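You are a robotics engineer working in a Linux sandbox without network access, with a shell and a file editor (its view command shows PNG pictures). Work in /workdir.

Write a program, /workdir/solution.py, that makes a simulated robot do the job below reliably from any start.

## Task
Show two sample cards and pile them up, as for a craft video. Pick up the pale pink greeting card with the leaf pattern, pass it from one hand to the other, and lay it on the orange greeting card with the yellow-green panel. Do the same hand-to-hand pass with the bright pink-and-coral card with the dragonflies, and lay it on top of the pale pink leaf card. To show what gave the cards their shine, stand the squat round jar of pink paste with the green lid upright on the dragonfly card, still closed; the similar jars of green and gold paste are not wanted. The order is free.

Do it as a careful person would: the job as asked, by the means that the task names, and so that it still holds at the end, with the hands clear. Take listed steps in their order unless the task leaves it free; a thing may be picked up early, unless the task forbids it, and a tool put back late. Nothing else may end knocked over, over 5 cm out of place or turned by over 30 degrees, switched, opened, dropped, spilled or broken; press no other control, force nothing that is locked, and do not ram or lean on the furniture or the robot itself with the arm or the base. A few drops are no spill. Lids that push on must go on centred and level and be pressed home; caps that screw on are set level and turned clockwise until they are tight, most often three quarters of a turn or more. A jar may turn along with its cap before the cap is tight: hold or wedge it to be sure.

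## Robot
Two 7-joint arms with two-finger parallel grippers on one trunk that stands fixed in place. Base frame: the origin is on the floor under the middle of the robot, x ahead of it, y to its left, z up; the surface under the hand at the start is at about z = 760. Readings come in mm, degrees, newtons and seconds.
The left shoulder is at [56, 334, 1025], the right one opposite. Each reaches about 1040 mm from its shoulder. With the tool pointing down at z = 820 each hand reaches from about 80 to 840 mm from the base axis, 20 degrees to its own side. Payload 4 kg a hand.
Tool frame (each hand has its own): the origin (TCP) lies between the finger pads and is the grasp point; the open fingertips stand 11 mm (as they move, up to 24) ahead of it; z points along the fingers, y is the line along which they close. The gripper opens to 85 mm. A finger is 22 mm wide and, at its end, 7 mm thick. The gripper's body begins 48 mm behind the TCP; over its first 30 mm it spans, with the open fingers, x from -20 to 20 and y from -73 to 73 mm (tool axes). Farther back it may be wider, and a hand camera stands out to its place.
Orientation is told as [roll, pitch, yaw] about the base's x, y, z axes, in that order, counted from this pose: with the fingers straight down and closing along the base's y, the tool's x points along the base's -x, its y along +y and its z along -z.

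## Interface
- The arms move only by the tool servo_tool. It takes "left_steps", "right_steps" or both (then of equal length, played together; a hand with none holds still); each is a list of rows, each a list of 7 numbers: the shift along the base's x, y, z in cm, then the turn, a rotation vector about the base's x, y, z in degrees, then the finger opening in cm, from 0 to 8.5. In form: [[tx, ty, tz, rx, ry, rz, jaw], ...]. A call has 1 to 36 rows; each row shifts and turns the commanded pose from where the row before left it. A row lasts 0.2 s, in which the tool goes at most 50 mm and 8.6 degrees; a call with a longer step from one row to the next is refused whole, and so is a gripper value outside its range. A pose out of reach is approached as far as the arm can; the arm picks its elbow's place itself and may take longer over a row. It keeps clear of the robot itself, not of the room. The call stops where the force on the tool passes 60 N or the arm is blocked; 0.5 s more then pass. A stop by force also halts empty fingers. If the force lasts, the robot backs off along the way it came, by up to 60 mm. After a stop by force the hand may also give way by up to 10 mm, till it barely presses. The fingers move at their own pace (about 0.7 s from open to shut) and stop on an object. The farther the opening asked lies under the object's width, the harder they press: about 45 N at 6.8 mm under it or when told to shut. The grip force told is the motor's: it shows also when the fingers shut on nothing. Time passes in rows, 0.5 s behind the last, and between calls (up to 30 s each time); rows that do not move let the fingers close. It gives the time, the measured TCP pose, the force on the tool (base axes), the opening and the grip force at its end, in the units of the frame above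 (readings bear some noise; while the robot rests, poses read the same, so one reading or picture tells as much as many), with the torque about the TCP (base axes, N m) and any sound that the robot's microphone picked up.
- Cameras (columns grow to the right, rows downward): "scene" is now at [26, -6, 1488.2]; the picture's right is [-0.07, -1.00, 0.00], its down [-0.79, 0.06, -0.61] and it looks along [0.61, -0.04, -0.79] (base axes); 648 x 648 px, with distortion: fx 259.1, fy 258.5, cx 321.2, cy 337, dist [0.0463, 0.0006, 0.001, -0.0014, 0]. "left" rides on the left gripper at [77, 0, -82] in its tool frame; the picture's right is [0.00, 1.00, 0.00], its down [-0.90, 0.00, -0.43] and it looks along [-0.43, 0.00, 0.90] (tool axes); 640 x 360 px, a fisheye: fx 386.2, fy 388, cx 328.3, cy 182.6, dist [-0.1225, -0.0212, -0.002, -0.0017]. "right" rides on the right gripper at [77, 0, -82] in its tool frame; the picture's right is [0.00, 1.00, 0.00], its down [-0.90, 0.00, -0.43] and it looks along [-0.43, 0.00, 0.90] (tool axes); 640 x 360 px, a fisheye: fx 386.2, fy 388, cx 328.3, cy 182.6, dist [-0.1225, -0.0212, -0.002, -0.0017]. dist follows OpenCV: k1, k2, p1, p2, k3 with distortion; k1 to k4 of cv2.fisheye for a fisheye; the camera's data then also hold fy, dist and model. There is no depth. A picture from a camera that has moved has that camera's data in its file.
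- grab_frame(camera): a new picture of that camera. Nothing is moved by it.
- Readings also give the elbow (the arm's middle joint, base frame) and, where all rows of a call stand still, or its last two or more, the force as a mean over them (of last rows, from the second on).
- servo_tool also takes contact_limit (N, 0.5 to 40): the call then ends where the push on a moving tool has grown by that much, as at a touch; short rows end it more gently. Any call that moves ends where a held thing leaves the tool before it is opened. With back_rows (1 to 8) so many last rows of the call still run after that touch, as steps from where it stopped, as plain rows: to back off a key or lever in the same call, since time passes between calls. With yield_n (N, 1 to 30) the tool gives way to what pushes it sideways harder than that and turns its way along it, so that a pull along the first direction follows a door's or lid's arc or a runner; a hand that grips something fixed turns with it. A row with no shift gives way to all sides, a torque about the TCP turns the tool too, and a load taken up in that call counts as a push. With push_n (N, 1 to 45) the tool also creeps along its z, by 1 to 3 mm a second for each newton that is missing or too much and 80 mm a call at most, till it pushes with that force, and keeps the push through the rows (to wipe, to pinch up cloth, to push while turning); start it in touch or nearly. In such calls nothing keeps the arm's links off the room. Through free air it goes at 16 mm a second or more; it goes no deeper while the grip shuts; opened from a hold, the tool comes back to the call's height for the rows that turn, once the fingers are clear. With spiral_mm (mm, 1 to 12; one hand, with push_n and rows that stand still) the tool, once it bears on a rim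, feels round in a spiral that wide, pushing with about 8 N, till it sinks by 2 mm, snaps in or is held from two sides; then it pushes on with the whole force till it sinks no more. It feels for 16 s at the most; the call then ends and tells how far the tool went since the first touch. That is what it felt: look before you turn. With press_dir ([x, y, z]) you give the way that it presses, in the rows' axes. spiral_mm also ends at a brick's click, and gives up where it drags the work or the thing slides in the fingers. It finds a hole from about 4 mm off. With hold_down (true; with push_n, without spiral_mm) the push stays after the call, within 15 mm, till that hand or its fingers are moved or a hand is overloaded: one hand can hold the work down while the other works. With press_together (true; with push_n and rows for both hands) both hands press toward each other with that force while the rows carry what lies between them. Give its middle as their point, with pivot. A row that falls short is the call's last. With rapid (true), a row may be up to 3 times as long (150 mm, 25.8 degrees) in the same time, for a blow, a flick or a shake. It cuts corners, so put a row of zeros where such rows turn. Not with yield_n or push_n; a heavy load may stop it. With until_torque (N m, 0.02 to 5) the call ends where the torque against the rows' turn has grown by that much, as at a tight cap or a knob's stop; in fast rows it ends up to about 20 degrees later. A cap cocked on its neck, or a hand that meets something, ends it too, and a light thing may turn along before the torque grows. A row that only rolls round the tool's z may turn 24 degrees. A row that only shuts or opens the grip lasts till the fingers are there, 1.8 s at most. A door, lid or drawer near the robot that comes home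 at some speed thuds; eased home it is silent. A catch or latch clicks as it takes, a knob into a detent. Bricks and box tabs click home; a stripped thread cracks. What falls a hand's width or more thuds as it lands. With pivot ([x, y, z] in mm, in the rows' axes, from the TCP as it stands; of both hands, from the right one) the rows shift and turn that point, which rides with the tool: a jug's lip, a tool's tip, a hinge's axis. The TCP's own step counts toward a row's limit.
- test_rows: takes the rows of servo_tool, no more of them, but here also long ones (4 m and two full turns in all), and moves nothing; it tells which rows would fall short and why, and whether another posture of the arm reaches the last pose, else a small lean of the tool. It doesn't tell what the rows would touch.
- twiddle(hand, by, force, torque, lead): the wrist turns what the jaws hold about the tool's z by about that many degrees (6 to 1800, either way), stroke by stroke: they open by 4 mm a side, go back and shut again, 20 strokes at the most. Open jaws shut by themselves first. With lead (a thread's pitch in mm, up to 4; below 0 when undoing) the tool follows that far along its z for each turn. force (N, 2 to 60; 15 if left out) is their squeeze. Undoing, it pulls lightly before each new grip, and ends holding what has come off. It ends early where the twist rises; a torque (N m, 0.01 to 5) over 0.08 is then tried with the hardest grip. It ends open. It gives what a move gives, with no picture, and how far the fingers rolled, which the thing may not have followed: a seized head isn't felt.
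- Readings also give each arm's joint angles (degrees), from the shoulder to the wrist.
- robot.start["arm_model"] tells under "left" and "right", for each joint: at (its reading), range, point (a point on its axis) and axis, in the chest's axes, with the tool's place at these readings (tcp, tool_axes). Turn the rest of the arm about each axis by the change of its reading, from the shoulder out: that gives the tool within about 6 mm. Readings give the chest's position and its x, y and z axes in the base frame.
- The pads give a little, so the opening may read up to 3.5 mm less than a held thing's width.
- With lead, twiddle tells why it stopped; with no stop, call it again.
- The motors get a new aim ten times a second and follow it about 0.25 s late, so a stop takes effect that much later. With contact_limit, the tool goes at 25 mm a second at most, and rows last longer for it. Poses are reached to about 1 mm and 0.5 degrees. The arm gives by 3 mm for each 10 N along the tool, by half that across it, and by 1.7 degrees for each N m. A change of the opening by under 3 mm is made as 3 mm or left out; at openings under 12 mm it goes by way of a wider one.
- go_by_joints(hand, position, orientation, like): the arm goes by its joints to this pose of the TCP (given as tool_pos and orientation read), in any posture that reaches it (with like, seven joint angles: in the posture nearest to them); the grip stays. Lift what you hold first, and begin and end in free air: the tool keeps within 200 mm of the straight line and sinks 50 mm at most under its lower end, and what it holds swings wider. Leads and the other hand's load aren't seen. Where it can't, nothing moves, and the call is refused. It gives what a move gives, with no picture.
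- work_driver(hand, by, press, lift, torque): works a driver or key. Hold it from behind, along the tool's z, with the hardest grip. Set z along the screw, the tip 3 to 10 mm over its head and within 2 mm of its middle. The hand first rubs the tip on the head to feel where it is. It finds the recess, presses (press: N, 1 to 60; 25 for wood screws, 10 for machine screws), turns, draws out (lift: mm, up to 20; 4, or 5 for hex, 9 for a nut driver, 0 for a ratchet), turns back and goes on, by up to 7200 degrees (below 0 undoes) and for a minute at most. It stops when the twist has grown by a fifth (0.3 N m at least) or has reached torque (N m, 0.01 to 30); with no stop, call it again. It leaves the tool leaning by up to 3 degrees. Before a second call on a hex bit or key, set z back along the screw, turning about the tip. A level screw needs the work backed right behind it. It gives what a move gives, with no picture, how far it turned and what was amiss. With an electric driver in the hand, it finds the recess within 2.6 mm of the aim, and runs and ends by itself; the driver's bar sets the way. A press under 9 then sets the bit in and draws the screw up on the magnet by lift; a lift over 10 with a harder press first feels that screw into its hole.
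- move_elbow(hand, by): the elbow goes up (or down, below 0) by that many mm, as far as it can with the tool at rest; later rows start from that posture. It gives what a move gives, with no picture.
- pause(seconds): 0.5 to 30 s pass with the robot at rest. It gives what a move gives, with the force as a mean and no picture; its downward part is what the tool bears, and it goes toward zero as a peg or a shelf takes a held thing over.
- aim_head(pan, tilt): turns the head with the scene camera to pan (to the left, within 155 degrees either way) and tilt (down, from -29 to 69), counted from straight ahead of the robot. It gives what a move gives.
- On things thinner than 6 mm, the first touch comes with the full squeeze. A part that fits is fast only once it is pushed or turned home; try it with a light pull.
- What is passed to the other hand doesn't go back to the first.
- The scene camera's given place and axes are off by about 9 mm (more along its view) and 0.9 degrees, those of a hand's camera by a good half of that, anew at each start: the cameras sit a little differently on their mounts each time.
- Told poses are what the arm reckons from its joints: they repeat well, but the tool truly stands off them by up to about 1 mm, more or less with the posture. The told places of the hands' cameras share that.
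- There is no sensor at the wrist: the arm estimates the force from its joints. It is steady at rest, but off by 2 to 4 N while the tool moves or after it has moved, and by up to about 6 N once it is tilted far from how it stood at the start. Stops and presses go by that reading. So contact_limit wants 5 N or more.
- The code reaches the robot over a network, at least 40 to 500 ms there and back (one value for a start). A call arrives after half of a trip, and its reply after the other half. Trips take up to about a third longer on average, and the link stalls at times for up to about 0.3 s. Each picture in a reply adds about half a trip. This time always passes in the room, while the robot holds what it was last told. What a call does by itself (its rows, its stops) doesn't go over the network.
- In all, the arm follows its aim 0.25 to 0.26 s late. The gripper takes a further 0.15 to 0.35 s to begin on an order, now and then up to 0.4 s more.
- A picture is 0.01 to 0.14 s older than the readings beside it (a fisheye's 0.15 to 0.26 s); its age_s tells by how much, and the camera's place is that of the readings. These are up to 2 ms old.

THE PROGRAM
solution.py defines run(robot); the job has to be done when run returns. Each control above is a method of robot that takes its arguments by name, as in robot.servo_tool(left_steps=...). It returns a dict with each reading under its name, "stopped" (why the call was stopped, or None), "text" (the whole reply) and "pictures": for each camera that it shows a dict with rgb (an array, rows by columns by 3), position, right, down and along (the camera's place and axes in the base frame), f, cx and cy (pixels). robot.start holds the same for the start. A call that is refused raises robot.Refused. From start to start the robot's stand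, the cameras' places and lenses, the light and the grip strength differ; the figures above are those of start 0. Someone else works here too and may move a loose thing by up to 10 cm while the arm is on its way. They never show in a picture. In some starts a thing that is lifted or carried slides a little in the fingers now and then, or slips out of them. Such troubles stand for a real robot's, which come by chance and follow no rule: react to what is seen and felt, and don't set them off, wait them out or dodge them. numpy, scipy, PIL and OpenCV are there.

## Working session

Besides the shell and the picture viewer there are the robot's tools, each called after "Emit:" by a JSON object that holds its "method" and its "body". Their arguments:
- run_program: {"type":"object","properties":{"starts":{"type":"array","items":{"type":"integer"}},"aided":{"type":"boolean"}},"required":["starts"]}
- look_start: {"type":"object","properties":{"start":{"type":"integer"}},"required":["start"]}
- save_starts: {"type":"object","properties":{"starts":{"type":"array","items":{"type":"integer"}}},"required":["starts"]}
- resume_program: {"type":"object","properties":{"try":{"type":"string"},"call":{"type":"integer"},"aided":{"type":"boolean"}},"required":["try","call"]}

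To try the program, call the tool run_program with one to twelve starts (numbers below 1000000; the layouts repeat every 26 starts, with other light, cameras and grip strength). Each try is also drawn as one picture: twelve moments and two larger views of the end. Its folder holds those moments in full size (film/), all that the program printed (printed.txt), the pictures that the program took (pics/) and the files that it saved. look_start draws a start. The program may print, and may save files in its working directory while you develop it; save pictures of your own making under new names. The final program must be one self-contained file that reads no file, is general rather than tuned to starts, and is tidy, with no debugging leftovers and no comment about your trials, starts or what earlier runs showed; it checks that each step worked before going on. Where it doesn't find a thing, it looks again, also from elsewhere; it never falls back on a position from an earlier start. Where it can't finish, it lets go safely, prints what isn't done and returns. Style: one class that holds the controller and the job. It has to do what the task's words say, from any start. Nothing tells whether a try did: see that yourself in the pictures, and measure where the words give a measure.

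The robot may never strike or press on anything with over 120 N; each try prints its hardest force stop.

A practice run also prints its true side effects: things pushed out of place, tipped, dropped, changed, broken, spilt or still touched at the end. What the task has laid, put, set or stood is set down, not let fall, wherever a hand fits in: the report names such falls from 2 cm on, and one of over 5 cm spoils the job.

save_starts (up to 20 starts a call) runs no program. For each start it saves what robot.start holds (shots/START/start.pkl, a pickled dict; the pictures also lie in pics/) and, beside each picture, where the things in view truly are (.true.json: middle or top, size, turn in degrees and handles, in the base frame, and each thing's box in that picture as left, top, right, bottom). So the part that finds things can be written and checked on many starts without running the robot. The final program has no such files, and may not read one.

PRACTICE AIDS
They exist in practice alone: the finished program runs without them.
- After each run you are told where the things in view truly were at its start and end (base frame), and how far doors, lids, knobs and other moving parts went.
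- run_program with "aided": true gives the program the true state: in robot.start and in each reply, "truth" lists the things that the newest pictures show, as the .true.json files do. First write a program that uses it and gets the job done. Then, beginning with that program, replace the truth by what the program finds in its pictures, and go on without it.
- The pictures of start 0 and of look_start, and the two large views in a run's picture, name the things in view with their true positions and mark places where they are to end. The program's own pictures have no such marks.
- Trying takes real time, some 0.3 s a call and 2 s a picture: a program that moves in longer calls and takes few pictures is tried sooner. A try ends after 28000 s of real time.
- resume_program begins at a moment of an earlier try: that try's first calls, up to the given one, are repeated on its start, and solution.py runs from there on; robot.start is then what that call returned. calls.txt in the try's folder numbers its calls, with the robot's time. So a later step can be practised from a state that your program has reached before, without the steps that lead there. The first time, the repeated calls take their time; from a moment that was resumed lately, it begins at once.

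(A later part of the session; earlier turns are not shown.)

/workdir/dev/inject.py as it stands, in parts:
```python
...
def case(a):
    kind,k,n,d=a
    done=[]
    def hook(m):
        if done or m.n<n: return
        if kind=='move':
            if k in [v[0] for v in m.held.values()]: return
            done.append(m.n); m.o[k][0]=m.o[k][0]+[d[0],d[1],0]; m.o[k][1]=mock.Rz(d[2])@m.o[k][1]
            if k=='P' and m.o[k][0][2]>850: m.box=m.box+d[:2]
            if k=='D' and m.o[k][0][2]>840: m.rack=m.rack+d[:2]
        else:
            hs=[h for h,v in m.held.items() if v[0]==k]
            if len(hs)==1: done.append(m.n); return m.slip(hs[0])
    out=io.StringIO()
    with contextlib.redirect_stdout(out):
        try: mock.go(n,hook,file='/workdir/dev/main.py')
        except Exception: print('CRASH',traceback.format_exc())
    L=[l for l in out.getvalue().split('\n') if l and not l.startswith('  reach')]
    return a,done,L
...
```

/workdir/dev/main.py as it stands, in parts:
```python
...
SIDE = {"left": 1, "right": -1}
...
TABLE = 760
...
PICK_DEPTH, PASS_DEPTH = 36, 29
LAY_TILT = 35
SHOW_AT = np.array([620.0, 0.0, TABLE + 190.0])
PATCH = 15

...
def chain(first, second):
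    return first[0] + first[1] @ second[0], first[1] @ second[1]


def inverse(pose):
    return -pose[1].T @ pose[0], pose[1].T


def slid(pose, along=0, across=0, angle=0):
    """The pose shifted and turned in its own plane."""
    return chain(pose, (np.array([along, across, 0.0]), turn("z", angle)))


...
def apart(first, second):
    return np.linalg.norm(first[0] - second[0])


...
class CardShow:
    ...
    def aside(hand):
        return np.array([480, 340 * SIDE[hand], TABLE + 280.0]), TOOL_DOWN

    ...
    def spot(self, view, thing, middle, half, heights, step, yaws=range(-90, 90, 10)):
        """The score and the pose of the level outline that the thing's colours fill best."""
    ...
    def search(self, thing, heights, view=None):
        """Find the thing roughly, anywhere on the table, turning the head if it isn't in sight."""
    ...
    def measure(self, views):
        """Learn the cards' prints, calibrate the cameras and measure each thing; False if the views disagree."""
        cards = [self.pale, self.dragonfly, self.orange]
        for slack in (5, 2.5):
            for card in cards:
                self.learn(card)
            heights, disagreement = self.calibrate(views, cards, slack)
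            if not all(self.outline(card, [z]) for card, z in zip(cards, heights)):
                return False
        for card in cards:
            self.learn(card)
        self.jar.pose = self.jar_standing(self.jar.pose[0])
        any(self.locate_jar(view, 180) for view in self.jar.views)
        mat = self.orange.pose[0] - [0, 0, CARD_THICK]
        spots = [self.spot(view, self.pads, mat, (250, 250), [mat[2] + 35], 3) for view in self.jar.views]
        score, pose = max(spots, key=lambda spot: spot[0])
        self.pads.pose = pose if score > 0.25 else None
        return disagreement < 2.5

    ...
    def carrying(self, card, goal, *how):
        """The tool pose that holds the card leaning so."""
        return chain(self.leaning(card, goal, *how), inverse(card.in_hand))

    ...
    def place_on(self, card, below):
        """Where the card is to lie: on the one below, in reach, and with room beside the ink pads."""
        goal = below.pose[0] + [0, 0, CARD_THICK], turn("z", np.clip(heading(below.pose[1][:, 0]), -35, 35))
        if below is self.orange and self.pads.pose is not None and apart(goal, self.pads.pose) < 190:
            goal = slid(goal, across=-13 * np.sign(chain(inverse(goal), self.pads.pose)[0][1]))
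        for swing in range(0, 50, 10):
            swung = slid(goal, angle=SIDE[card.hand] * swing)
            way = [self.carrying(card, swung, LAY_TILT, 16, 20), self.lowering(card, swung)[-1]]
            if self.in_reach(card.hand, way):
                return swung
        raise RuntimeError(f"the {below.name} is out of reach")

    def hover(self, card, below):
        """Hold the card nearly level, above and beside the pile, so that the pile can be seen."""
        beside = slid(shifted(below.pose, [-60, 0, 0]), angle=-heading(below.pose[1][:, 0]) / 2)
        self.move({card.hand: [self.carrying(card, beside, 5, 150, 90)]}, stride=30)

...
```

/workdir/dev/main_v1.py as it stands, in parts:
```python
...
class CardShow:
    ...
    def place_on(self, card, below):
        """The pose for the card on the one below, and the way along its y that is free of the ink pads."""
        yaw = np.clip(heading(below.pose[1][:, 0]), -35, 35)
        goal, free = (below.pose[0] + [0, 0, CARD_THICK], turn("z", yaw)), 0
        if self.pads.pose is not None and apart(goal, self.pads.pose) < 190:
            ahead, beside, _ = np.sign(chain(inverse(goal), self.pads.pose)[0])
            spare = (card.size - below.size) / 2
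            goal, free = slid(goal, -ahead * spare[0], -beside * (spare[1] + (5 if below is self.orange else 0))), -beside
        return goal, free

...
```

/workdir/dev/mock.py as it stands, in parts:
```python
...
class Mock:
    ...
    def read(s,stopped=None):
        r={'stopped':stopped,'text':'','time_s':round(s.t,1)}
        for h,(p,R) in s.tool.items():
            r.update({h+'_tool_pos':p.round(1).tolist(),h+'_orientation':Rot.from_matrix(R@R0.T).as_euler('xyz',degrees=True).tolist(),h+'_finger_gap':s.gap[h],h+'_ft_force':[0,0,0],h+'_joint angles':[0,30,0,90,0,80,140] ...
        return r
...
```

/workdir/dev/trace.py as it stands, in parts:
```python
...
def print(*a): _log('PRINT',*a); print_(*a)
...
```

```bash
cd /workdir; cp dev/main.py dev/main_v4.py; python3 - <<'E'
s=open('dev/main.py').read()
def rep(a,b):
    global s
    assert s.count(a)==1,(a,s.count(a)); s=s.replace(a,b)
rep('''        spots = [self.spot(view, self.pads, mat, (250, 250), [mat[2] + 35], 3) for view in self.jar.views]
        score, pose = max(spots, key=lambda spot: spot[0])
''','''        score, pose = max((self.spot(view, self.pads, mat, (250, 250), [mat[2] + 35], 3)
                           for view in self.orange.views + self.jar.views), key=lambda spot: spot[0])
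''')
rep('''        if below is self.orange and self.pads.pose is not None and apart(goal, self.pads.pose) < 190:
            goal = slid(goal, across=-13 * np.sign(chain(inverse(goal), self.pads.pose)[0][1]))
''','''        if self.pads.pose is not None and apart(goal, self.pads.pose) < 190:
            across = chain(inverse(goal), self.pads.pose)[0][1]
            missing = card.size[1] / 2 + PADS_ROOM - abs(across)
            goal = slid(goal, across=-np.sign(across) * np.clip(missing, 0, 13))
''')
rep("LAY_TILT = 35\n","LAY_TILT = 35\nPADS_ROOM = 62\n")
rep("np.array([480, 340 * SIDE[hand], TABLE + 280.0])","np.array([480, 315 * SIDE[hand], TABLE + 280.0])")
rep('"""Hold the card nearly level, above and beside','"""Hold the card level, above and beside')
rep("self.carrying(card, beside, 5, 150, 90)","self.carrying(card, beside, 0, 160, 90)")
open('dev/main.py','w').write(s)
E
cat dev/main.py dev/trace.py > solution.py; cd dev; python3 mock.py
```

```text
Done: both cards are passed and piled up, and the jar stands on top.
END {'P': ([728.0, 70.0, 771.0], -20), 'D': ([735.0, 88.0, 773.0], -20), 'O': ([727.0, 62.0, 768.0], -21), 'J': ([736.0, 88.0, 813.0], 2)} dict_keys([]) 57 131
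```

Emit:
{"method": "run_program", "body": {"starts": [107,54,4], "aided": true}}

```text
start 107: the program ran to its end; ended at 159 s after 92 calls; force stops 0; side effects: none; picture: runs/021_start107/film.png
truly, at the start (base frame, mm): pale pink greeting card middle [500.0, -50.0, 857.0], turned -90.0 degrees; orange greeting card middle [777.0, 112.0, 767.0], turned -111.0 degrees; dragonfly greeting card middle [533.0, 182.0, 847.0], turned -90.0 degrees; pink mousse jar middle [907.0, -9.0, 784.0], turned -88.0 degrees; pale pink greeting card front middle [500.0, -50.0, 859.0], turned to -0.0 degrees (shut 0.0, open 178.0); dragonfly greeting card front middle [533.0, 182.0, 849.0], turned to -0.0 degrees (shut 0.0, open 178.0); gift box middle [530.0, -50.0, 808.0], turned -90.0 degrees; wooden card rack middle [530.0, 200.0, 803.0], turned -90.0 degrees; yellow blending tool middle [660.0, -155.0, 796.0], turned -90.0 degrees; wooden stamp middle [635.0, -255.0, 772.0], turned -82.0 degrees; pink blending tool middle [730.0, -155.0, 796.0], turned -90.0 degrees; wooden stamp middle [700.0, -240.0, 772.0], turned -96.0 degrees; coral dye pad lid middle [706.0, -44.0, 778.0], turned -66.0 degrees; coral dye ink pad middle [706.0, -44.0, 773.0], turned -66.0 degrees; pink dye pad lid middle [689.0, -7.0, 778.0], turned -66.0 degrees; pink dye ink pad middle [689.0, -7.0, 773.0], turned -66.0 degrees
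truly, at the end (base frame, mm): orange greeting card middle [777.0, 112.0, 767.0], turned -111.0 degrees; dragonfly greeting card middle [786.0, 135.0, 772.0], turned -106.0 degrees; pink mousse jar middle [787.0, 137.0, 792.0], turned -88.0 degrees; wooden stamp middle [635.0, -255.0, 772.0], turned -82.0 degrees; wooden card rack middle [530.0, 200.0, 803.0], turned -90.0 degrees; pink mousse lid middle [787.0, 136.0, 808.0], turned -88.0 degrees; orange card flap middle [735.0, 125.0, 768.0], turned to -0.0 degrees (shut 0.0, open 178.0); yellow blending tool middle [660.0, -155.0, 796.0], turned -90.0 degrees; dragonfly greeting card front middle [786.0, 135.0, 773.0], turned to -0.0 degrees (shut 0.0, open 178.0); wooden stamp middle [700.0, -240.0, 772.0], turned -96.0 degrees; pale pink greeting card front middle [784.0, 126.0, 771.0], turned to -0.0 degrees (shut 0.0, open 178.0); glass craft mat middle [795.0, 197.0, 763.0], turned -90.0 degrees; cream card panel middle [695.0, -385.0, 760.0], turned -87.0 degrees; gift box middle [530.0, -50.0, 809.0], turned -90.0 degrees; pink blending tool middle [730.0, -155.0, 796.0], turned -90.0 degrees; pink dye pad lid middle [689.0, -7.0, 778.0], turned -66.0 degrees
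truly, parts that move: pale pink greeting card front turns from 0 (shut) to 178 (open) degrees: -0 at the start, -0 to -0 on the way, -0 at the end; dragonfly greeting card front turns from 0 (shut) to 178 (open) degrees: -0 at the start, -0 to -0 on the way, -0 at the end; leaf folder flap turns from 0 (shut) to 178 (open) degrees: -0 at the start, -0 to -0 on the way, -0 at the end; orange card flap turns from 0 (shut) to 178 (open) degrees: -0 at the start, -0 to -0 on the way, -0 at the end; punch lever turns from 0 (shut) to 15 (open) degrees: -0 at the start, -0 to -0 on the way, -0 at the end; flower folder flap turns from 0 (shut) to 178 (open) degrees: -0 at the start, -0 to -0 on the way, -0 at the end
Done: both cards are passed and piled up, and the jar stands on top.

start 54: the program ran to its end; ended at 168 s after 94 calls; force stops 0; side effects: none; picture: runs/021_start54/film.png
truly, at the start (base frame, mm): pale pink greeting card middle [450.0, -100.0, 857.0], turned -90.0 degrees; orange greeting card middle [727.0, 62.0, 767.0], turned -111.0 degrees; dragonfly greeting card middle [483.0, 132.0, 847.0], turned -90.0 degrees; pink mousse jar middle [857.0, -59.0, 784.0], turned -88.0 degrees; dragonfly greeting card front middle [483.0, 132.0, 849.0], turned to -0.0 degrees (shut 0.0, open 178.0); pale pink greeting card front middle [450.0, -100.0, 859.0], turned to -0.0 degrees (shut 0.0, open 178.0); wooden card rack middle [480.0, 150.0, 803.0], turned -90.0 degrees; yellow blending tool middle [610.0, -205.0, 796.0], turned -90.0 degrees; gift box middle [480.0, -100.0, 808.0], turned -90.0 degrees; wooden stamp middle [585.0, -305.0, 772.0], turned -82.0 degrees; pink blending tool middle [680.0, -205.0, 796.0], turned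 -90.0 degrees; wooden stamp middle [650.0, -290.0, 772.0], turned -96.0 degrees; coral dye pad lid middle [656.0, -94.0, 778.0], turned -66.0 degrees; coral dye ink pad middle [656.0, -94.0, 773.0], turned -66.0 degrees; pink dye pad lid middle [639.0, -57.0, 778.0], turned -66.0 degrees; pink dye ink pad middle [639.0, -57.0, 773.0], turned -66.0 degrees
truly, at the end (base frame, mm): orange greeting card middle [727.0, 62.0, 767.0], turned -111.0 degrees; dragonfly greeting card middle [739.0, 80.0, 772.0], turned -109.0 degrees; pink mousse jar middle [735.0, 82.0, 792.0], turned -88.0 degrees; pink blending tool middle [680.0, -205.0, 796.0], turned -90.0 degrees; yellow blending tool middle [610.0, -205.0, 796.0], turned -90.0 degrees; white blending tool middle [750.0, -202.0, 796.0], turned -90.0 degrees; coral dye pad lid middle [656.0, -94.0, 778.0], turned -66.0 degrees; wooden stamp middle [650.0, -290.0, 772.0], turned -96.0 degrees; wooden card rack middle [480.0, 150.0, 803.0], turned -90.0 degrees; coral dye ink pad middle [656.0, -94.0, 773.0], turned -66.0 degrees; yellow pigment pad lid middle [769.0, -68.0, 815.0], turned -119.0 degrees; wooden stamp middle [585.0, -305.0, 772.0], turned -82.0 degrees; punch lever middle [799.0, -290.0, 807.0], turned to -0.0 degrees (shut 0.0, open 15.0); yellow pigment ink pad middle [769.0, -68.0, 809.0], turned -119.0 degrees; pink dye pad lid middle [639.0, -57.0, 778.0], turned -66.0 degrees; pink dye ink pad middle [639.0, -57.0, 773.0], turned -66.0 degrees
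truly, parts that move: dragonfly greeting card front turns from 0 (shut) to 178 (open) degrees: -0 at the start, -0 to -0 on the way, -0 at the end; pale pink greeting card front turns from 0 (shut) to 178 (open) degrees: -0 at the start, -0 to -0 on the way, -0 at the end; leaf folder flap turns from 0 (shut) to 178 (open) degrees: -0 at the start, -0 to -0 on the way, -0 at the end; flower folder flap turns from 0 (shut) to 178 (open) degrees: -0 at the start, -0 to -0 on the way, -0 at the end; orange card flap turns from 0 (shut) to 178 (open) degrees: -0 at the start, -0 to -0 on the way, -0 at the end; punch lever turns from 0 (shut) to 15 (open) degrees: -0 at the start, -0 to -0 on the way, -0 at the end
Done: both cards are passed and piled up, and the jar stands on top.

start 4: the program ran to its end; ended at 154 s after 91 calls; force stops 0; side effects: none; picture: runs/021_start4/film.png
truly, at the start (base frame, mm): pale pink greeting card middle [450.0, -150.0, 857.0], turned -90.0 degrees; orange greeting card middle [727.0, 12.0, 767.0], turned -111.0 degrees; dragonfly greeting card middle [483.0, 82.0, 847.0], turned -90.0 degrees; pink mousse jar middle [857.0, -109.0, 784.0], turned -88.0 degrees; dragonfly greeting card front middle [483.0, 82.0, 849.0], turned to -0.0 degrees (shut 0.0, open 178.0); pale pink greeting card front middle [450.0, -150.0, 859.0], turned to -0.0 degrees (shut 0.0, open 178.0); wooden card rack middle [480.0, 100.0, 803.0], turned -90.0 degrees; gift box middle [480.0, -150.0, 808.0], turned -90.0 degrees; yellow blending tool middle [610.0, -255.0, 796.0], turned -90.0 degrees; wooden stamp middle [585.0, -355.0, 772.0], turned -82.0 degrees; pink blending tool middle [680.0, -255.0, 796.0], turned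 -90.0 degrees; wooden stamp middle [650.0, -340.0, 772.0], turned -96.0 degrees; coral dye pad lid middle [656.0, -144.0, 778.0], turned -66.0 degrees; coral dye ink pad middle [656.0, -144.0, 773.0], turned -66.0 degrees; pink dye pad lid middle [639.0, -107.0, 778.0], turned -66.0 degrees; pink dye ink pad middle [639.0, -107.0, 773.0], turned -66.0 degrees
truly, at the end (base frame, mm): pale pink greeting card middle [733.0, 28.0, 769.0], turned -108.0 degrees; orange greeting card middle [727.0, 12.0, 767.0], turned -111.0 degrees; dragonfly greeting card middle [737.0, 31.0, 772.0], turned -108.0 degrees; pink mousse jar middle [736.0, 32.0, 792.0], turned -88.0 degrees; pink blending tool middle [680.0, -255.0, 796.0], turned -90.0 degrees; yellow blending tool middle [610.0, -255.0, 796.0], turned -90.0 degrees; coral dye pad lid middle [656.0, -144.0, 778.0], turned -66.0 degrees; yellow pigment pad lid middle [769.0, -118.0, 815.0], turned -119.0 degrees; white blending tool middle [750.0, -252.0, 796.0], turned -90.0 degrees; pink dye pad lid middle [639.0, -107.0, 778.0], turned -66.0 degrees; yellow pigment ink pad middle [769.0, -118.0, 809.0], turned -119.0 degrees; pink dye ink pad middle [639.0, -107.0, 773.0], turned -66.0 degrees; red pigment pad lid middle [770.0, -116.0, 797.0], turned -114.0 degrees; red pigment ink pad middle [770.0, -116.0, 791.0], turned -114.0 degrees; green pigment pad lid middle [768.0, -113.0, 779.0], turned -112.0 degrees; wooden stamp middle [650.0, -340.0, 772.0], turned -96.0 degrees
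truly, parts that move: dragonfly greeting card front turns from 0 (shut) to 178 (open) degrees: -0 at the start, -0 to -0 on the way, -0 at the end; pale pink greeting card front turns from 0 (shut) to 178 (open) degrees: -0 at the start, -0 to -0 on the way, -0 at the end; leaf folder flap turns from 0 (shut) to 178 (open) degrees: -0 at the start, -0 to -0 on the way, -0 at the end; orange card flap turns from 0 (shut) to 178 (open) degrees: -0 at the start, -0 to -0 on the way, -0 at the end; punch lever turns from 0 (shut) to 15 (open) degrees: -0 at the start, -0 to -0 on the way, -0 at the end; flower folder flap turns from 0 (shut) to 178 (open) degrees: -0 at the start, -0 to -0 on the way, -0 at the end
Done: both cards are passed and piled up, and the jar stands on top.
```

```bash
cd /workdir; python3 dev/summ.py 021 | cut -c1-230; grep -hA1 "== lay" runs/021_*/log.txt | grep servo; grep -h "^#[123] " runs/021_*/log.txt | cut -c1-170
```

```text
021_start107 rms 0.65 F 5 marg [128, 46, 103, 12, 64, 22, 14] P[0,13,-17] D[0,25,-16] J[0,27,2] | p:-2,4,0,0n14 p:0,-4,-3,0n14 p:0,-3,0,2n18 d:-1,-1,0,1n12 p:0,2,0,2n18 d:0,2,-1,-1n11 d:3,8,0,1n13
      #79 test left hand would fall short: row 2, 3, 4 (row 2: joint 4 at its end (1 is at the shoulder); short by 20.0 mm and 0.0 degrees; another posture of the ar
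021_start4 rms 0.52 F 5 marg [125, 50, 91, 10, 63, 16, 9] P[0,17,-18] D[3,21,-18] J[1,22,2] | p:0,1,0,0n15 p:-1,-1,-1,0n16 p:0,-2,0,2n20 d:0,0,0,0n13 p:0,1,0,2n20 d:-1,0,0,0n12 d:2,0,0,-1n14
021_start54 rms 0.86 F 4 marg [134, 50, 105, 7, 61, 14, 8] P[3,14,-18] D[5,21,-19] J[0,22,2] | p:-1,2,0,0n16 p:2,-4,-2,0n15 p:2,-3,0,2n19 d:1,3,0,1n9 p:-4,1,0,2n19 d:-6,0,1,-1n9 d:2,1,0,-1n11
#39 servo 66.6 L[703,266,927] g2.5 F4 q[-28,70,-10,71,-79,87,-130] 
#65 servo 109.2 R[679,-21,929] g2.8 F5 q[-5,65,-11,89,-103,73,-113] 
#39 servo 67.0 L[653,166,926] g2.4 F2 q[-8,64,11,91,-99,97,-116] 
#65 servo 106.9 R[627,-121,930] g2.9 F4 q[-23,64,-20,100,-90,72,-107] 
#42 servo 78.2 L[651,217,924] g2.2 F3 q[-12,65,14,88,-96,101,-118] 
#68 servo 120.2 R[630,-71,927] g3.0 F2 q[-13,63,-14,100,-98,75,-105] 
#1 servo 1.8 L[479,315,1040] g85.1 F0 q[-42,32,-72,87,30,83,149] R[480,-315,1040] g85.1 F3 q[-32,22,-48,88,17,78,161] 
#2 aim_h 2.9 
#3 pic scene P[500, -50, 857]y0t0 O[777, 112, 767]y-21t0 D[533, 182, 847]y0t0 J[907, -9, 784]y2t0
#1 servo 2.0 L[479,315,1040] g85.2 F1 q[-26,20,-40,88,13,77,166] R[480,-314,1040] g85.2 F2 q[-44,39,-84,87,39,88,140] 
#2 aim_h 3.1 
#3 pic scene P[450, -150, 857]y0t0 O[727, 12, 767]y-21t0 D[483, 82, 847]y0t0 J[857, -109, 784]y2t0
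#1 go_by 7.9 L[480,315,1040] g85.1 F1 q[-23,19,-35,88,11,76,167] 
#2 servo 9.1 L[480,315,1039] g85.1 F1 q[-23,20,-35,88,12,76,167] R[480,-315,1040] g85.1 F2 q[-41,31,-70,87,29,82,150] 
#3 aim_h 10.3 
```

```bash
cd /workdir; python3 - <<'E'
import re,glob,numpy as np
for f in sorted(glob.glob('runs/019*/log.txt')+glob.glob('runs/02[01]*/log.txt')):
    t=open(f).read()
    sp=max((list(map(float,m)) for m in re.findall(r'spot ink pads (\S+) \((\S+) (\S+)',t)))
    out=[]
    for sec,name in(('== lay pale','orange'),('== lay dragon','pale pink')):
        m=re.search(r'match '+name+r' card .*-> \((\S+) (\S+) \S+ y(\S+)\)',t[t.index(sec):]); x,y,a=map(float,m.groups()); a=np.radians(a)
        out.append(round(-(sp[1]-x)*np.sin(a)+(sp[2]-y)*np.cos(a)))
    print(f.split('/')[1],sp[0],out,end=' | ')
E
```

```text
019_start22 0.4 [-106, -125] | 019_start6 0.45 [-105, -123] | 019_start7 0.4 [-108, -125] | 020_start100 0.4 [-105, -122] | 020_start101 0.43 [-107, -124] | 020_start102 0.3 [-106, -123] | 020_start103 0.41 [-107, -122] | 020_start104 0.4 [-104, -119] | 020_start105 0.32 [-106, -123] | 020_start106 0.44 [-109, -124] | 020_start107 0.22 [-107, -111] | 020_start108 0.4 [-104, -120] | 020_start109 0.41 [-106, -122] | 020_start110 0.29 [-108, -123] | 020_start111 0.38 [-109, -124] | 021_start107 0.58 [-106, -124] | 021_start4 0.58 [-106, -124] | 021_start54 0.56 [-105, -122] | 
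```

```bash
cd /workdir; python3 - <<'E'
s=open('dev/main.py').read()
def rep(a,b):
    global s
    assert s.count(a)==1,(a,s.count(a)); s=s.replace(a,b)
rep('''            missing = card.size[1] / 2 + PADS_ROOM - abs(across)
            goal = slid(goal, across=-np.sign(across) * np.clip(missing, 0, 13))
''','''            goal = slid(goal, across=-np.sign(across) * np.clip(PADS_ROOM - abs(across), 0, 13))
''')
rep("PADS_ROOM = 62\n","PADS_ROOM = 120\n")
open('dev/main.py','w').write(s)
E
cat dev/main.py dev/trace.py > solution.py; cd dev; python3 mock.py
```

```text
Done: both cards are passed and piled up, and the jar stands on top.
END {'P': ([728.0, 70.0, 771.0], -20), 'D': ([735.0, 88.0, 773.0], -20), 'O': ([727.0, 62.0, 768.0], -21), 'J': ([736.0, 88.0, 813.0], 2)} dict_keys([]) 57 131
```

Emit:
{"method": "run_program", "body": {"starts": [112,113,114,115,116,117,130,131,133,134,136,137]}}

```text
start 112: the program ran to its end; ended at 188 s after 91 calls; force stops 0; side effects: none; picture: runs/022_start112/film.png
truly, at the start (base frame, mm): pale pink greeting card middle [450.0, -100.0, 857.0], turned -90.0 degrees; orange greeting card middle [727.0, 62.0, 767.0], turned -111.0 degrees; dragonfly greeting card middle [483.0, 132.0, 847.0], turned -90.0 degrees; pink mousse jar middle [857.0, -59.0, 784.0], turned -88.0 degrees; pale pink greeting card front middle [450.0, -100.0, 859.0], turned to -0.0 degrees (shut 0.0, open 178.0); dragonfly greeting card front middle [483.0, 132.0, 849.0], turned to -0.0 degrees (shut 0.0, open 178.0); yellow blending tool middle [610.0, -205.0, 796.0], turned -90.0 degrees; gift box middle [480.0, -100.0, 808.0], turned -90.0 degrees; wooden stamp middle [585.0, -305.0, 772.0], turned -82.0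 degrees; pink blending tool middle [680.0, -205.0, 796.0], turned -90.0 degrees; wooden card rack middle [480.0, 150.0, 803.0], turned -90.0 degrees; wooden stamp middle [650.0, -290.0, 772.0], turned -96.0 degrees; coral dye pad lid middle [656.0, -94.0, 778.0], turned -66.0 degrees; coral dye ink pad middle [656.0, -94.0, 773.0], turned -66.0 degrees; pink dye pad lid middle [639.0, -57.0, 778.0], turned -66.0 degrees; pink dye ink pad middle [639.0, -57.0, 773.0], turned -66.0 degrees
truly, at the end (base frame, mm): orange greeting card middle [727.0, 61.0, 767.0], turned -111.0 degrees; dragonfly greeting card middle [736.0, 83.0, 772.0], turned -111.0 degrees; pink mousse jar middle [736.0, 85.0, 792.0], turned -88.0 degrees; pink blending tool middle [680.0, -205.0, 796.0], turned -90.0 degrees; yellow blending tool middle [610.0, -205.0, 796.0], turned -90.0 degrees; white blending tool middle [750.0, -202.0, 796.0], turned -90.0 degrees; coral dye pad lid middle [656.0, -94.0, 778.0], turned -66.0 degrees; wooden stamp middle [650.0, -290.0, 772.0], turned -96.0 degrees; wooden card rack middle [480.0, 150.0, 803.0], turned -90.0 degrees; coral dye ink pad middle [656.0, -94.0, 773.0], turned -66.0 degrees; yellow pigment pad lid middle [770.0, -69.0, 815.0], turned -119.0 degrees; wooden stamp middle [585.0, -305.0, 772.0], turned -82.0 degrees; punch lever middle [799.0, -290.0, 807.0], turned to -0.0 degrees (shut 0.0, open 15.0); yellow pigment ink pad middle [770.0, -69.0, 809.0], turned -119.0 degrees; pink dye pad lid middle [639.0, -57.0, 778.0], turned -66.0 degrees; pink dye ink pad middle [639.0, -57.0, 773.0], turned -66.0 degrees
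truly, parts that move: pale pink greeting card front turns from 0 (shut) to 178 (open) degrees: -0 at the start, -0 to -0 on the way, -0 at the end; dragonfly greeting card front turns from 0 (shut) to 178 (open) degrees: -0 at the start, -0 to -0 on the way, -0 at the end; leaf folder flap turns from 0 (shut) to 178 (open) degrees: -0 at the start, -0 to -0 on the way, -0 at the end; flower folder flap turns from 0 (shut) to 178 (open) degrees: -0 at the start, -0 to -0 on the way, -0 at the end; orange card flap turns from 0 (shut) to 178 (open) degrees: -0 at the start, -0 to -0 on the way, -0 at the end; punch lever turns from 0 (shut) to 15 (open) degrees: -0 at the start, -0 to -0 on the way, -0 at the end
Done: both cards are passed and piled up, and the jar stands on top.

start 113: the program ran to its end; ended at 155 s after 92 calls; force stops 0; side effects: none; picture: runs/022_start113/film.png
truly, at the start (base frame, mm): pale pink greeting card middle [500.0, -50.0, 857.0], turned -90.0 degrees; orange greeting card middle [777.0, 112.0, 767.0], turned -111.0 degrees; dragonfly greeting card middle [533.0, 182.0, 847.0], turned -90.0 degrees; pink mousse jar middle [907.0, -9.0, 784.0], turned -88.0 degrees; dragonfly greeting card front middle [533.0, 182.0, 849.0], turned to -0.0 degrees (shut 0.0, open 178.0); pale pink greeting card front middle [500.0, -50.0, 859.0], turned to -0.0 degrees (shut 0.0, open 178.0); wooden card rack middle [530.0, 200.0, 803.0], turned -90.0 degrees; gift box middle [530.0, -50.0, 808.0], turned -90.0 degrees; yellow blending tool middle [660.0, -155.0, 796.0], turned -90.0 degrees; wooden stamp middle [635.0, -255.0, 772.0], turned -82.0 degrees; wooden stamp middle [700.0, -240.0, 772.0], turned -96.0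 degrees; pink blending tool middle [730.0, -155.0, 796.0], turned -90.0 degrees; coral dye pad lid middle [706.0, -44.0, 778.0], turned -66.0 degrees; orange card flap middle [735.0, 125.0, 768.0], turned to -0.0 degrees (shut 0.0, open 178.0); coral dye ink pad middle [706.0, -44.0, 773.0], turned -66.0 degrees; pink dye pad lid middle [689.0, -7.0, 778.0], turned -66.0 degrees
truly, at the end (base frame, mm): pale pink greeting card middle [784.0, 125.0, 769.0], turned -108.0 degrees; orange greeting card middle [777.0, 112.0, 767.0], turned -111.0 degrees; dragonfly greeting card middle [784.0, 118.0, 772.0], turned -109.0 degrees; pink mousse jar middle [785.0, 117.0, 792.0], turned -88.0 degrees; wooden stamp middle [635.0, -255.0, 772.0], turned -82.0 degrees; wooden card rack middle [530.0, 200.0, 803.0], turned -90.0 degrees; pink mousse lid middle [785.0, 117.0, 808.0], turned -88.0 degrees; orange card flap middle [735.0, 125.0, 768.0], turned to -0.0 degrees (shut 0.0, open 178.0); yellow blending tool middle [660.0, -155.0, 796.0], turned -90.0 degrees; wooden stamp middle [700.0, -240.0, 772.0], turned -96.0 degrees; dragonfly greeting card front middle [784.0, 118.0, 773.0], turned to -0.0 degrees (shut 0.0, open 178.0); pale pink greeting card front middle [784.0, 125.0, 771.0], turned to -0.0 degrees (shut 0.0, open 178.0); glass craft mat middle [795.0, 197.0, 763.0], turned -90.0 degrees; cream card panel middle [695.0, -385.0, 760.0], turned -87.0 degrees; gift box middle [530.0, -50.0, 809.0], turned -90.0 degrees; pink blending tool middle [730.0, -155.0, 796.0], turned -90.0 degrees
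truly, parts that move: dragonfly greeting card front turns from 0 (shut) to 178 (open) degrees: -0 at the start, -0 to -0 on the way, -0 at the end; pale pink greeting card front turns from 0 (shut) to 178 (open) degrees: -0 at the start, -0 to -0 on the way, -0 at the end; orange card flap turns from 0 (shut) to 178 (open) degrees: -0 at the start, -0 to -0 on the way, -0 at the end; leaf folder flap turns from 0 (shut) to 178 (open) degrees: -0 at the start, -0 to -0 on the way, -0 at the end; punch lever turns from 0 (shut) to 15 (open) degrees: -0 at the start, -0 to -0 on the way, -0 at the end; flower folder flap turns from 0 (shut) to 178 (open) degrees: -0 at the start, -0 to -0 on the way, -0 at the end
Done: both cards are passed and piled up, and the jar stands on top.

start 114: the program ran to its end; ended at 190 s after 102 calls; force stops 0; side effects: none; picture: runs/022_start114/film.png
truly, at the start (base frame, mm): pale pink greeting card middle [450.0, -150.0, 857.0], turned -90.0 degrees; orange greeting card middle [727.0, 12.0, 767.0], turned -111.0 degrees; dragonfly greeting card middle [483.0, 82.0, 847.0], turned -90.0 degrees; pink mousse jar middle [857.0, -109.0, 784.0], turned -88.0 degrees; dragonfly greeting card front middle [483.0, 82.0, 849.0], turned to -0.0 degrees (shut 0.0, open 178.0); pale pink greeting card front middle [450.0, -150.0, 859.0], turned to -0.0 degrees (shut 0.0, open 178.0); wooden card rack middle [480.0, 100.0, 803.0], turned -90.0 degrees; gift box middle [480.0, -150.0, 808.0], turned -90.0 degrees; leaf folder flap middle [707.0, 339.0, 769.0], turned to -0.0 degrees (shut 0.0, open 178.0); leaf embossing folder middle [707.0, 339.0, 767.0], turned -59.0 degrees; yellow blending tool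 middle [610.0, -255.0, 796.0], turned -90.0 degrees; flower folder flap middle [739.0, 304.0, 774.0], turned to -0.0 degrees (shut 0.0, open 178.0); flower embossing folder middle [739.0, 304.0, 772.0], turned -68.0 degrees; orange card flap middle [685.0, 25.0, 768.0], turned to -0.0 degrees (shut 0.0, open 178.0); glass craft mat middle [745.0, 97.0, 763.0], turned -90.0 degrees; wooden stamp middle [585.0, -355.0, 772.0], turned -82.0 degrees
truly, at the end (base frame, mm): pale pink greeting card middle [733.0, 22.0, 769.0], turned -107.0 degrees; orange greeting card middle [727.0, 12.0, 767.0], turned -111.0 degrees; dragonfly greeting card middle [734.0, 15.0, 772.0], turned -107.0 degrees; pink mousse jar middle [734.0, 17.0, 792.0], turned -84.0 degrees; pink blending tool middle [680.0, -255.0, 796.0], turned -90.0 degrees; yellow blending tool middle [610.0, -255.0, 796.0], turned -90.0 degrees; coral dye pad lid middle [656.0, -144.0, 778.0], turned -66.0 degrees; yellow pigment pad lid middle [769.0, -118.0, 815.0], turned -119.0 degrees; white blending tool middle [750.0, -252.0, 796.0], turned -90.0 degrees; pink dye pad lid middle [639.0, -107.0, 778.0], turned -66.0 degrees; yellow pigment ink pad middle [769.0, -118.0, 809.0], turned -119.0 degrees; pink dye ink pad middle [639.0, -107.0, 773.0], turned -66.0 degrees; red pigment pad lid middle [770.0, -116.0, 797.0], turned -114.0 degrees; red pigment ink pad middle [770.0, -116.0, 791.0], turned -114.0 degrees; green pigment pad lid middle [768.0, -113.0, 779.0], turned -112.0 degrees; wooden stamp middle [650.0, -340.0, 772.0], turned -96.0 degrees
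truly, parts that move: dragonfly greeting card front turns from 0 (shut) to 178 (open) degrees: -0 at the start, -0 to -0 on the way, -0 at the end; pale pink greeting card front turns from 0 (shut) to 178 (open) degrees: -0 at the start, -0 to -0 on the way, -0 at the end; leaf folder flap turns from 0 (shut) to 178 (open) degrees: -0 at the start, -0 to -0 on the way, -0 at the end; flower folder flap turns from 0 (shut) to 178 (open) degrees: -0 at the start, -0 to -0 on the way, -0 at the end; orange card flap turns from 0 (shut) to 178 (open) degrees: -0 at the start, -0 to -0 on the way, -0 at the end; punch lever turns from 0 (shut) to 15 (open) degrees: -0 at the start, -0 to -0 on the way, -0 at the end
Done: both cards are passed and piled up, and the jar stands on top.

start 115: the program ran to its end; ended at 164 s after 91 calls; force stops 0; side effects: none; picture: runs/022_start115/film.png
truly, at the start (base frame, mm): pale pink greeting card middle [450.0, -100.0, 857.0], turned -90.0 degrees; orange greeting card middle [727.0, 62.0, 767.0], turned -111.0 degrees; dragonfly greeting card middle [483.0, 132.0, 847.0], turned -90.0 degrees; pink mousse jar middle [857.0, -59.0, 784.0], turned -88.0 degrees; pale pink greeting card front middle [450.0, -100.0, 859.0], turned to -0.0 degrees (shut 0.0, open 178.0); gift box middle [480.0, -100.0, 808.0], turned -90.0 degrees; dragonfly greeting card front middle [483.0, 132.0, 849.0], turned to -0.0 degrees (shut 0.0, open 178.0); wooden card rack middle [480.0, 150.0, 803.0], turned -90.0 degrees; yellow blending tool middle [610.0, -205.0, 796.0], turned -90.0 degrees; pink dye pad lid middle [639.0, -57.0, 778.0], turned -66.0 degrees; coral dye pad lid middle [656.0, -94.0, 778.0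], turned -66.0 degrees; pink dye ink pad middle [639.0, -57.0, 773.0], turned -66.0 degrees; coral dye ink pad middle [656.0, -94.0, 773.0], turned -66.0 degrees; wooden stamp middle [585.0, -305.0, 772.0], turned -82.0 degrees; pink blending tool middle [680.0, -205.0, 796.0], turned -90.0 degrees; wooden stamp middle [650.0, -290.0, 772.0], turned -96.0 degrees
truly, at the end (base frame, mm): pale pink greeting card middle [735.0, 75.0, 769.0], turned -108.0 degrees; orange greeting card middle [727.0, 62.0, 767.0], turned -111.0 degrees; dragonfly greeting card middle [736.0, 69.0, 772.0], turned -107.0 degrees; pink mousse jar middle [734.0, 71.0, 792.0], turned -88.0 degrees; pink blending tool middle [680.0, -205.0, 796.0], turned -90.0 degrees; yellow blending tool middle [610.0, -205.0, 796.0], turned -90.0 degrees; white blending tool middle [750.0, -202.0, 796.0], turned -90.0 degrees; coral dye pad lid middle [656.0, -94.0, 778.0], turned -66.0 degrees; wooden stamp middle [650.0, -290.0, 772.0], turned -96.0 degrees; wooden card rack middle [480.0, 150.0, 803.0], turned -90.0 degrees; coral dye ink pad middle [656.0, -94.0, 773.0], turned -66.0 degrees; yellow pigment pad lid middle [769.0, -68.0, 815.0], turned -119.0 degrees; wooden stamp middle [585.0, -305.0, 772.0], turned -82.0 degrees; punch lever middle [799.0, -290.0, 807.0], turned to -0.0 degrees (shut 0.0, open 15.0); yellow pigment ink pad middle [769.0, -68.0, 809.0], turned -119.0 degrees; pink dye pad lid middle [639.0, -57.0, 778.0], turned -66.0 degrees
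truly, parts that move: pale pink greeting card front turns from 0 (shut) to 178 (open) degrees: -0 at the start, -0 to -0 on the way, -0 at the end; dragonfly greeting card front turns from 0 (shut) to 178 (open) degrees: -0 at the start, -0 to -0 on the way, -0 at the end; leaf folder flap turns from 0 (shut) to 178 (open) degrees: -0 at the start, -0 to -0 on the way, -0 at the end; flower folder flap turns from 0 (shut) to 178 (open) degrees: -0 at the start, -0 to -0 on the way, -0 at the end; orange card flap turns from 0 (shut) to 178 (open) degrees: -0 at the start, -0 to -0 on the way, -0 at the end; punch lever turns from 0 (shut) to 15 (open) degrees: -0 at the start, -0 to -0 on the way, -0 at the end
Done: both cards are passed and piled up, and the jar stands on top.

start 116: the program ran to its end; ended at 164 s after 92 calls; force stops 0; side effects: none; picture: runs/022_start116/film.png
truly, at the start (base frame, mm): pale pink greeting card middle [500.0, -50.0, 857.0], turned -90.0 degrees; orange greeting card middle [777.0, 112.0, 767.0], turned -111.0 degrees; dragonfly greeting card middle [533.0, 183.0, 847.0], turned -90.0 degrees; pink mousse jar middle [907.0, -9.0, 784.0], turned -88.0 degrees; pale pink greeting card front middle [500.0, -50.0, 859.0], turned to -0.0 degrees (shut 0.0, open 178.0); gift box middle [530.0, -50.0, 808.0], turned -90.0 degrees; yellow blending tool middle [660.0, -155.0, 796.0], turned -90.0 degrees; dragonfly greeting card front middle [533.0, 183.0, 849.0], turned to -0.0 degrees (shut 0.0, open 178.0); wooden stamp middle [635.0, -255.0, 772.0], turned -82.0 degrees; pink blending tool middle [730.0, -155.0, 796.0], turned -90.0 degrees; coral dye pad lid middle [706.0, -44.0, 778.0], turned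 -66.0 degrees; pink dye pad lid middle [689.0, -7.0, 778.0], turned -66.0 degrees; coral dye ink pad middle [706.0, -44.0, 773.0], turned -66.0 degrees; pink dye ink pad middle [689.0, -7.0, 773.0], turned -66.0 degrees; wooden stamp middle [700.0, -240.0, 772.0], turned -96.0 degrees; wooden card rack middle [530.0, 200.0, 803.0], turned -90.0 degrees
truly, at the end (base frame, mm): pale pink greeting card middle [783.0, 125.0, 769.0], turned -109.0 degrees; orange greeting card middle [777.0, 112.0, 767.0], turned -111.0 degrees; dragonfly greeting card middle [783.0, 120.0, 772.0], turned -110.0 degrees; pink mousse jar middle [784.0, 120.0, 792.0], turned -88.0 degrees; wooden stamp middle [635.0, -255.0, 772.0], turned -82.0 degrees; wooden card rack middle [530.0, 200.0, 803.0], turned -90.0 degrees; pink mousse lid middle [784.0, 120.0, 808.0], turned -88.0 degrees; orange card flap middle [735.0, 125.0, 768.0], turned to -0.0 degrees (shut 0.0, open 178.0); yellow blending tool middle [660.0, -155.0, 796.0], turned -90.0 degrees; wooden stamp middle [700.0, -240.0, 772.0], turned -96.0 degrees; dragonfly greeting card front middle [783.0, 120.0, 773.0], turned to -0.0 degrees (shut 0.0, open 178.0); pale pink greeting card front middle [783.0, 125.0, 771.0], turned to -0.0 degrees (shut 0.0, open 178.0); glass craft mat middle [795.0, 197.0, 763.0], turned -90.0 degrees; cream card panel middle [695.0, -385.0, 760.0], turned -87.0 degrees; gift box middle [530.0, -50.0, 809.0], turned -90.0 degrees; pink blending tool middle [730.0, -155.0, 796.0], turned -90.0 degrees
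truly, parts that move: pale pink greeting card front turns from 0 (shut) to 178 (open) degrees: -0 at the start, -0 to -0 on the way, -0 at the end; dragonfly greeting card front turns from 0 (shut) to 178 (open) degrees: -0 at the start, -0 to -0 on the way, -0 at the end; leaf folder flap turns from 0 (shut) to 178 (open) degrees: -0 at the start, -0 to -0 on the way, -0 at the end; orange card flap turns from 0 (shut) to 178 (open) degrees: -0 at the start, -0 to -0 on the way, -0 at the end; punch lever turns from 0 (shut) to 15 (open) degrees: -0 at the start, -0 to -0 on the way, -0 at the end; flower folder flap turns from 0 (shut) to 178 (open) degrees: -0 at the start, -0 to -0 on the way, -0 at the end
Done: both cards are passed and piled up, and the jar stands on top.

start 117: the program ran to its end; ended at 157 s after 91 calls; force stops 0; side effects: none; picture: runs/022_start117/film.png
truly, at the start (base frame, mm): pale pink greeting card middle [450.0, -150.0, 857.0], turned -90.0 degrees; orange greeting card middle [727.0, 12.0, 767.0], turned -111.0 degrees; dragonfly greeting card middle [483.0, 82.0, 847.0], turned -90.0 degrees; pink mousse jar middle [857.0, -109.0, 784.0], turned -88.0 degrees; dragonfly greeting card front middle [483.0, 82.0, 849.0], turned to -0.0 degrees (shut 0.0, open 178.0); pale pink greeting card front middle [450.0, -150.0, 859.0], turned to -0.0 degrees (shut 0.0, open 178.0); wooden card rack middle [480.0, 100.0, 803.0], turned -90.0 degrees; gift box middle [480.0, -150.0, 808.0], turned -90.0 degrees; yellow blending tool middle [610.0, -255.0, 796.0], turned -90.0 degrees; wooden stamp middle [585.0, -355.0, 772.0], turned -82.0 degrees; pink blending tool middle [680.0, -255.0, 796.0],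 turned -90.0 degrees; wooden stamp middle [650.0, -340.0, 772.0], turned -96.0 degrees; coral dye pad lid middle [656.0, -144.0, 778.0], turned -66.0 degrees; coral dye ink pad middle [656.0, -144.0, 773.0], turned -66.0 degrees; pink dye pad lid middle [639.0, -107.0, 778.0], turned -66.0 degrees; leaf folder flap middle [707.0, 339.0, 769.0], turned to -0.0 degrees (shut 0.0, open 178.0)
truly, at the end (base frame, mm): pale pink greeting card middle [732.0, 23.0, 769.0], turned -107.0 degrees; orange greeting card middle [727.0, 12.0, 767.0], turned -111.0 degrees; dragonfly greeting card middle [733.0, 16.0, 772.0], turned -107.0 degrees; pink mousse jar middle [733.0, 16.0, 792.0], turned -88.0 degrees; pink blending tool middle [680.0, -255.0, 796.0], turned -90.0 degrees; yellow blending tool middle [610.0, -255.0, 796.0], turned -90.0 degrees; coral dye pad lid middle [656.0, -144.0, 778.0], turned -66.0 degrees; yellow pigment pad lid middle [769.0, -118.0, 815.0], turned -119.0 degrees; white blending tool middle [750.0, -252.0, 796.0], turned -90.0 degrees; pink dye pad lid middle [639.0, -107.0, 778.0], turned -66.0 degrees; yellow pigment ink pad middle [769.0, -118.0, 809.0], turned -119.0 degrees; pink dye ink pad middle [639.0, -107.0, 773.0], turned -66.0 degrees; red pigment pad lid middle [770.0, -116.0, 797.0], turned -114.0 degrees; red pigment ink pad middle [770.0, -116.0, 791.0], turned -114.0 degrees; green pigment pad lid middle [768.0, -113.0, 779.0], turned -112.0 degrees; wooden stamp middle [650.0, -340.0, 772.0], turned -96.0 degrees
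truly, parts that move: dragonfly greeting card front turns from 0 (shut) to 178 (open) degrees: -0 at the start, -0 to -0 on the way, -0 at the end; pale pink greeting card front turns from 0 (shut) to 178 (open) degrees: -0 at the start, -0 to -0 on the way, -0 at the end; leaf folder flap turns from 0 (shut) to 178 (open) degrees: -0 at the start, -0 to -0 on the way, -0 at the end; orange card flap turns from 0 (shut) to 178 (open) degrees: -0 at the start, -0 to -0 on the way, -0 at the end; punch lever turns from 0 (shut) to 15 (open) degrees: -0 at the start, -0 to -0 on the way, -0 at the end; flower folder flap turns from 0 (shut) to 178 (open) degrees: -0 at the start, -0 to -0 on the way, -0 at the end
Done: both cards are passed and piled up, and the jar stands on top.

start 130: the program ran to its end; ended at 207 s after 92 calls; force stops 0; side effects: none; picture: runs/022_start130/film.png
truly, at the start (base frame, mm): pale pink greeting card middle [500.0, -50.0, 857.0], turned -90.0 degrees; orange greeting card middle [777.0, 112.0, 767.0], turned -111.0 degrees; dragonfly greeting card middle [533.0, 182.0, 847.0], turned -90.0 degrees; pink mousse jar middle [907.0, -9.0, 784.0], turned -88.0 degrees; pale pink greeting card front middle [500.0, -50.0, 859.0], turned to -0.0 degrees (shut 0.0, open 178.0); gift box middle [530.0, -50.0, 808.0], turned -90.0 degrees; yellow blending tool middle [660.0, -155.0, 796.0], turned -90.0 degrees; dragonfly greeting card front middle [533.0, 182.0, 849.0], turned to -0.0 degrees (shut 0.0, open 178.0); wooden stamp middle [635.0, -255.0, 772.0], turned -82.0 degrees; pink blending tool middle [730.0, -155.0, 796.0], turned -90.0 degrees; wooden stamp middle [700.0, -240.0, 772.0], turned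 -96.0 degrees; coral dye pad lid middle [706.0, -44.0, 778.0], turned -66.0 degrees; wooden card rack middle [530.0, 200.0, 803.0], turned -90.0 degrees; pink dye pad lid middle [689.0, -7.0, 778.0], turned -66.0 degrees; coral dye ink pad middle [706.0, -44.0, 773.0], turned -66.0 degrees; pink dye ink pad middle [689.0, -7.0, 773.0], turned -66.0 degrees
truly, at the end (base frame, mm): pale pink greeting card middle [783.0, 124.0, 769.0], turned -107.0 degrees; orange greeting card middle [777.0, 112.0, 767.0], turned -111.0 degrees; dragonfly greeting card middle [784.0, 116.0, 772.0], turned -108.0 degrees; pink mousse jar middle [783.0, 117.0, 792.0], turned -88.0 degrees; wooden stamp middle [635.0, -255.0, 772.0], turned -82.0 degrees; wooden card rack middle [530.0, 200.0, 803.0], turned -90.0 degrees; pink mousse lid middle [784.0, 117.0, 808.0], turned -88.0 degrees; orange card flap middle [735.0, 125.0, 768.0], turned to -0.0 degrees (shut 0.0, open 178.0); yellow blending tool middle [660.0, -155.0, 796.0], turned -90.0 degrees; wooden stamp middle [700.0, -240.0, 772.0], turned -96.0 degrees; pale pink greeting card front middle [783.0, 124.0, 771.0], turned to -0.0 degrees (shut 0.0, open 178.0); dragonfly greeting card front middle [784.0, 116.0, 773.0], turned to -0.0 degrees (shut 0.0, open 178.0); glass craft mat middle [795.0, 197.0, 763.0], turned -90.0 degrees; cream card panel middle [695.0, -385.0, 760.0], turned -87.0 degrees; gift box middle [530.0, -50.0, 809.0], turned -90.0 degrees; pink blending tool middle [730.0, -155.0, 796.0], turned -90.0 degrees
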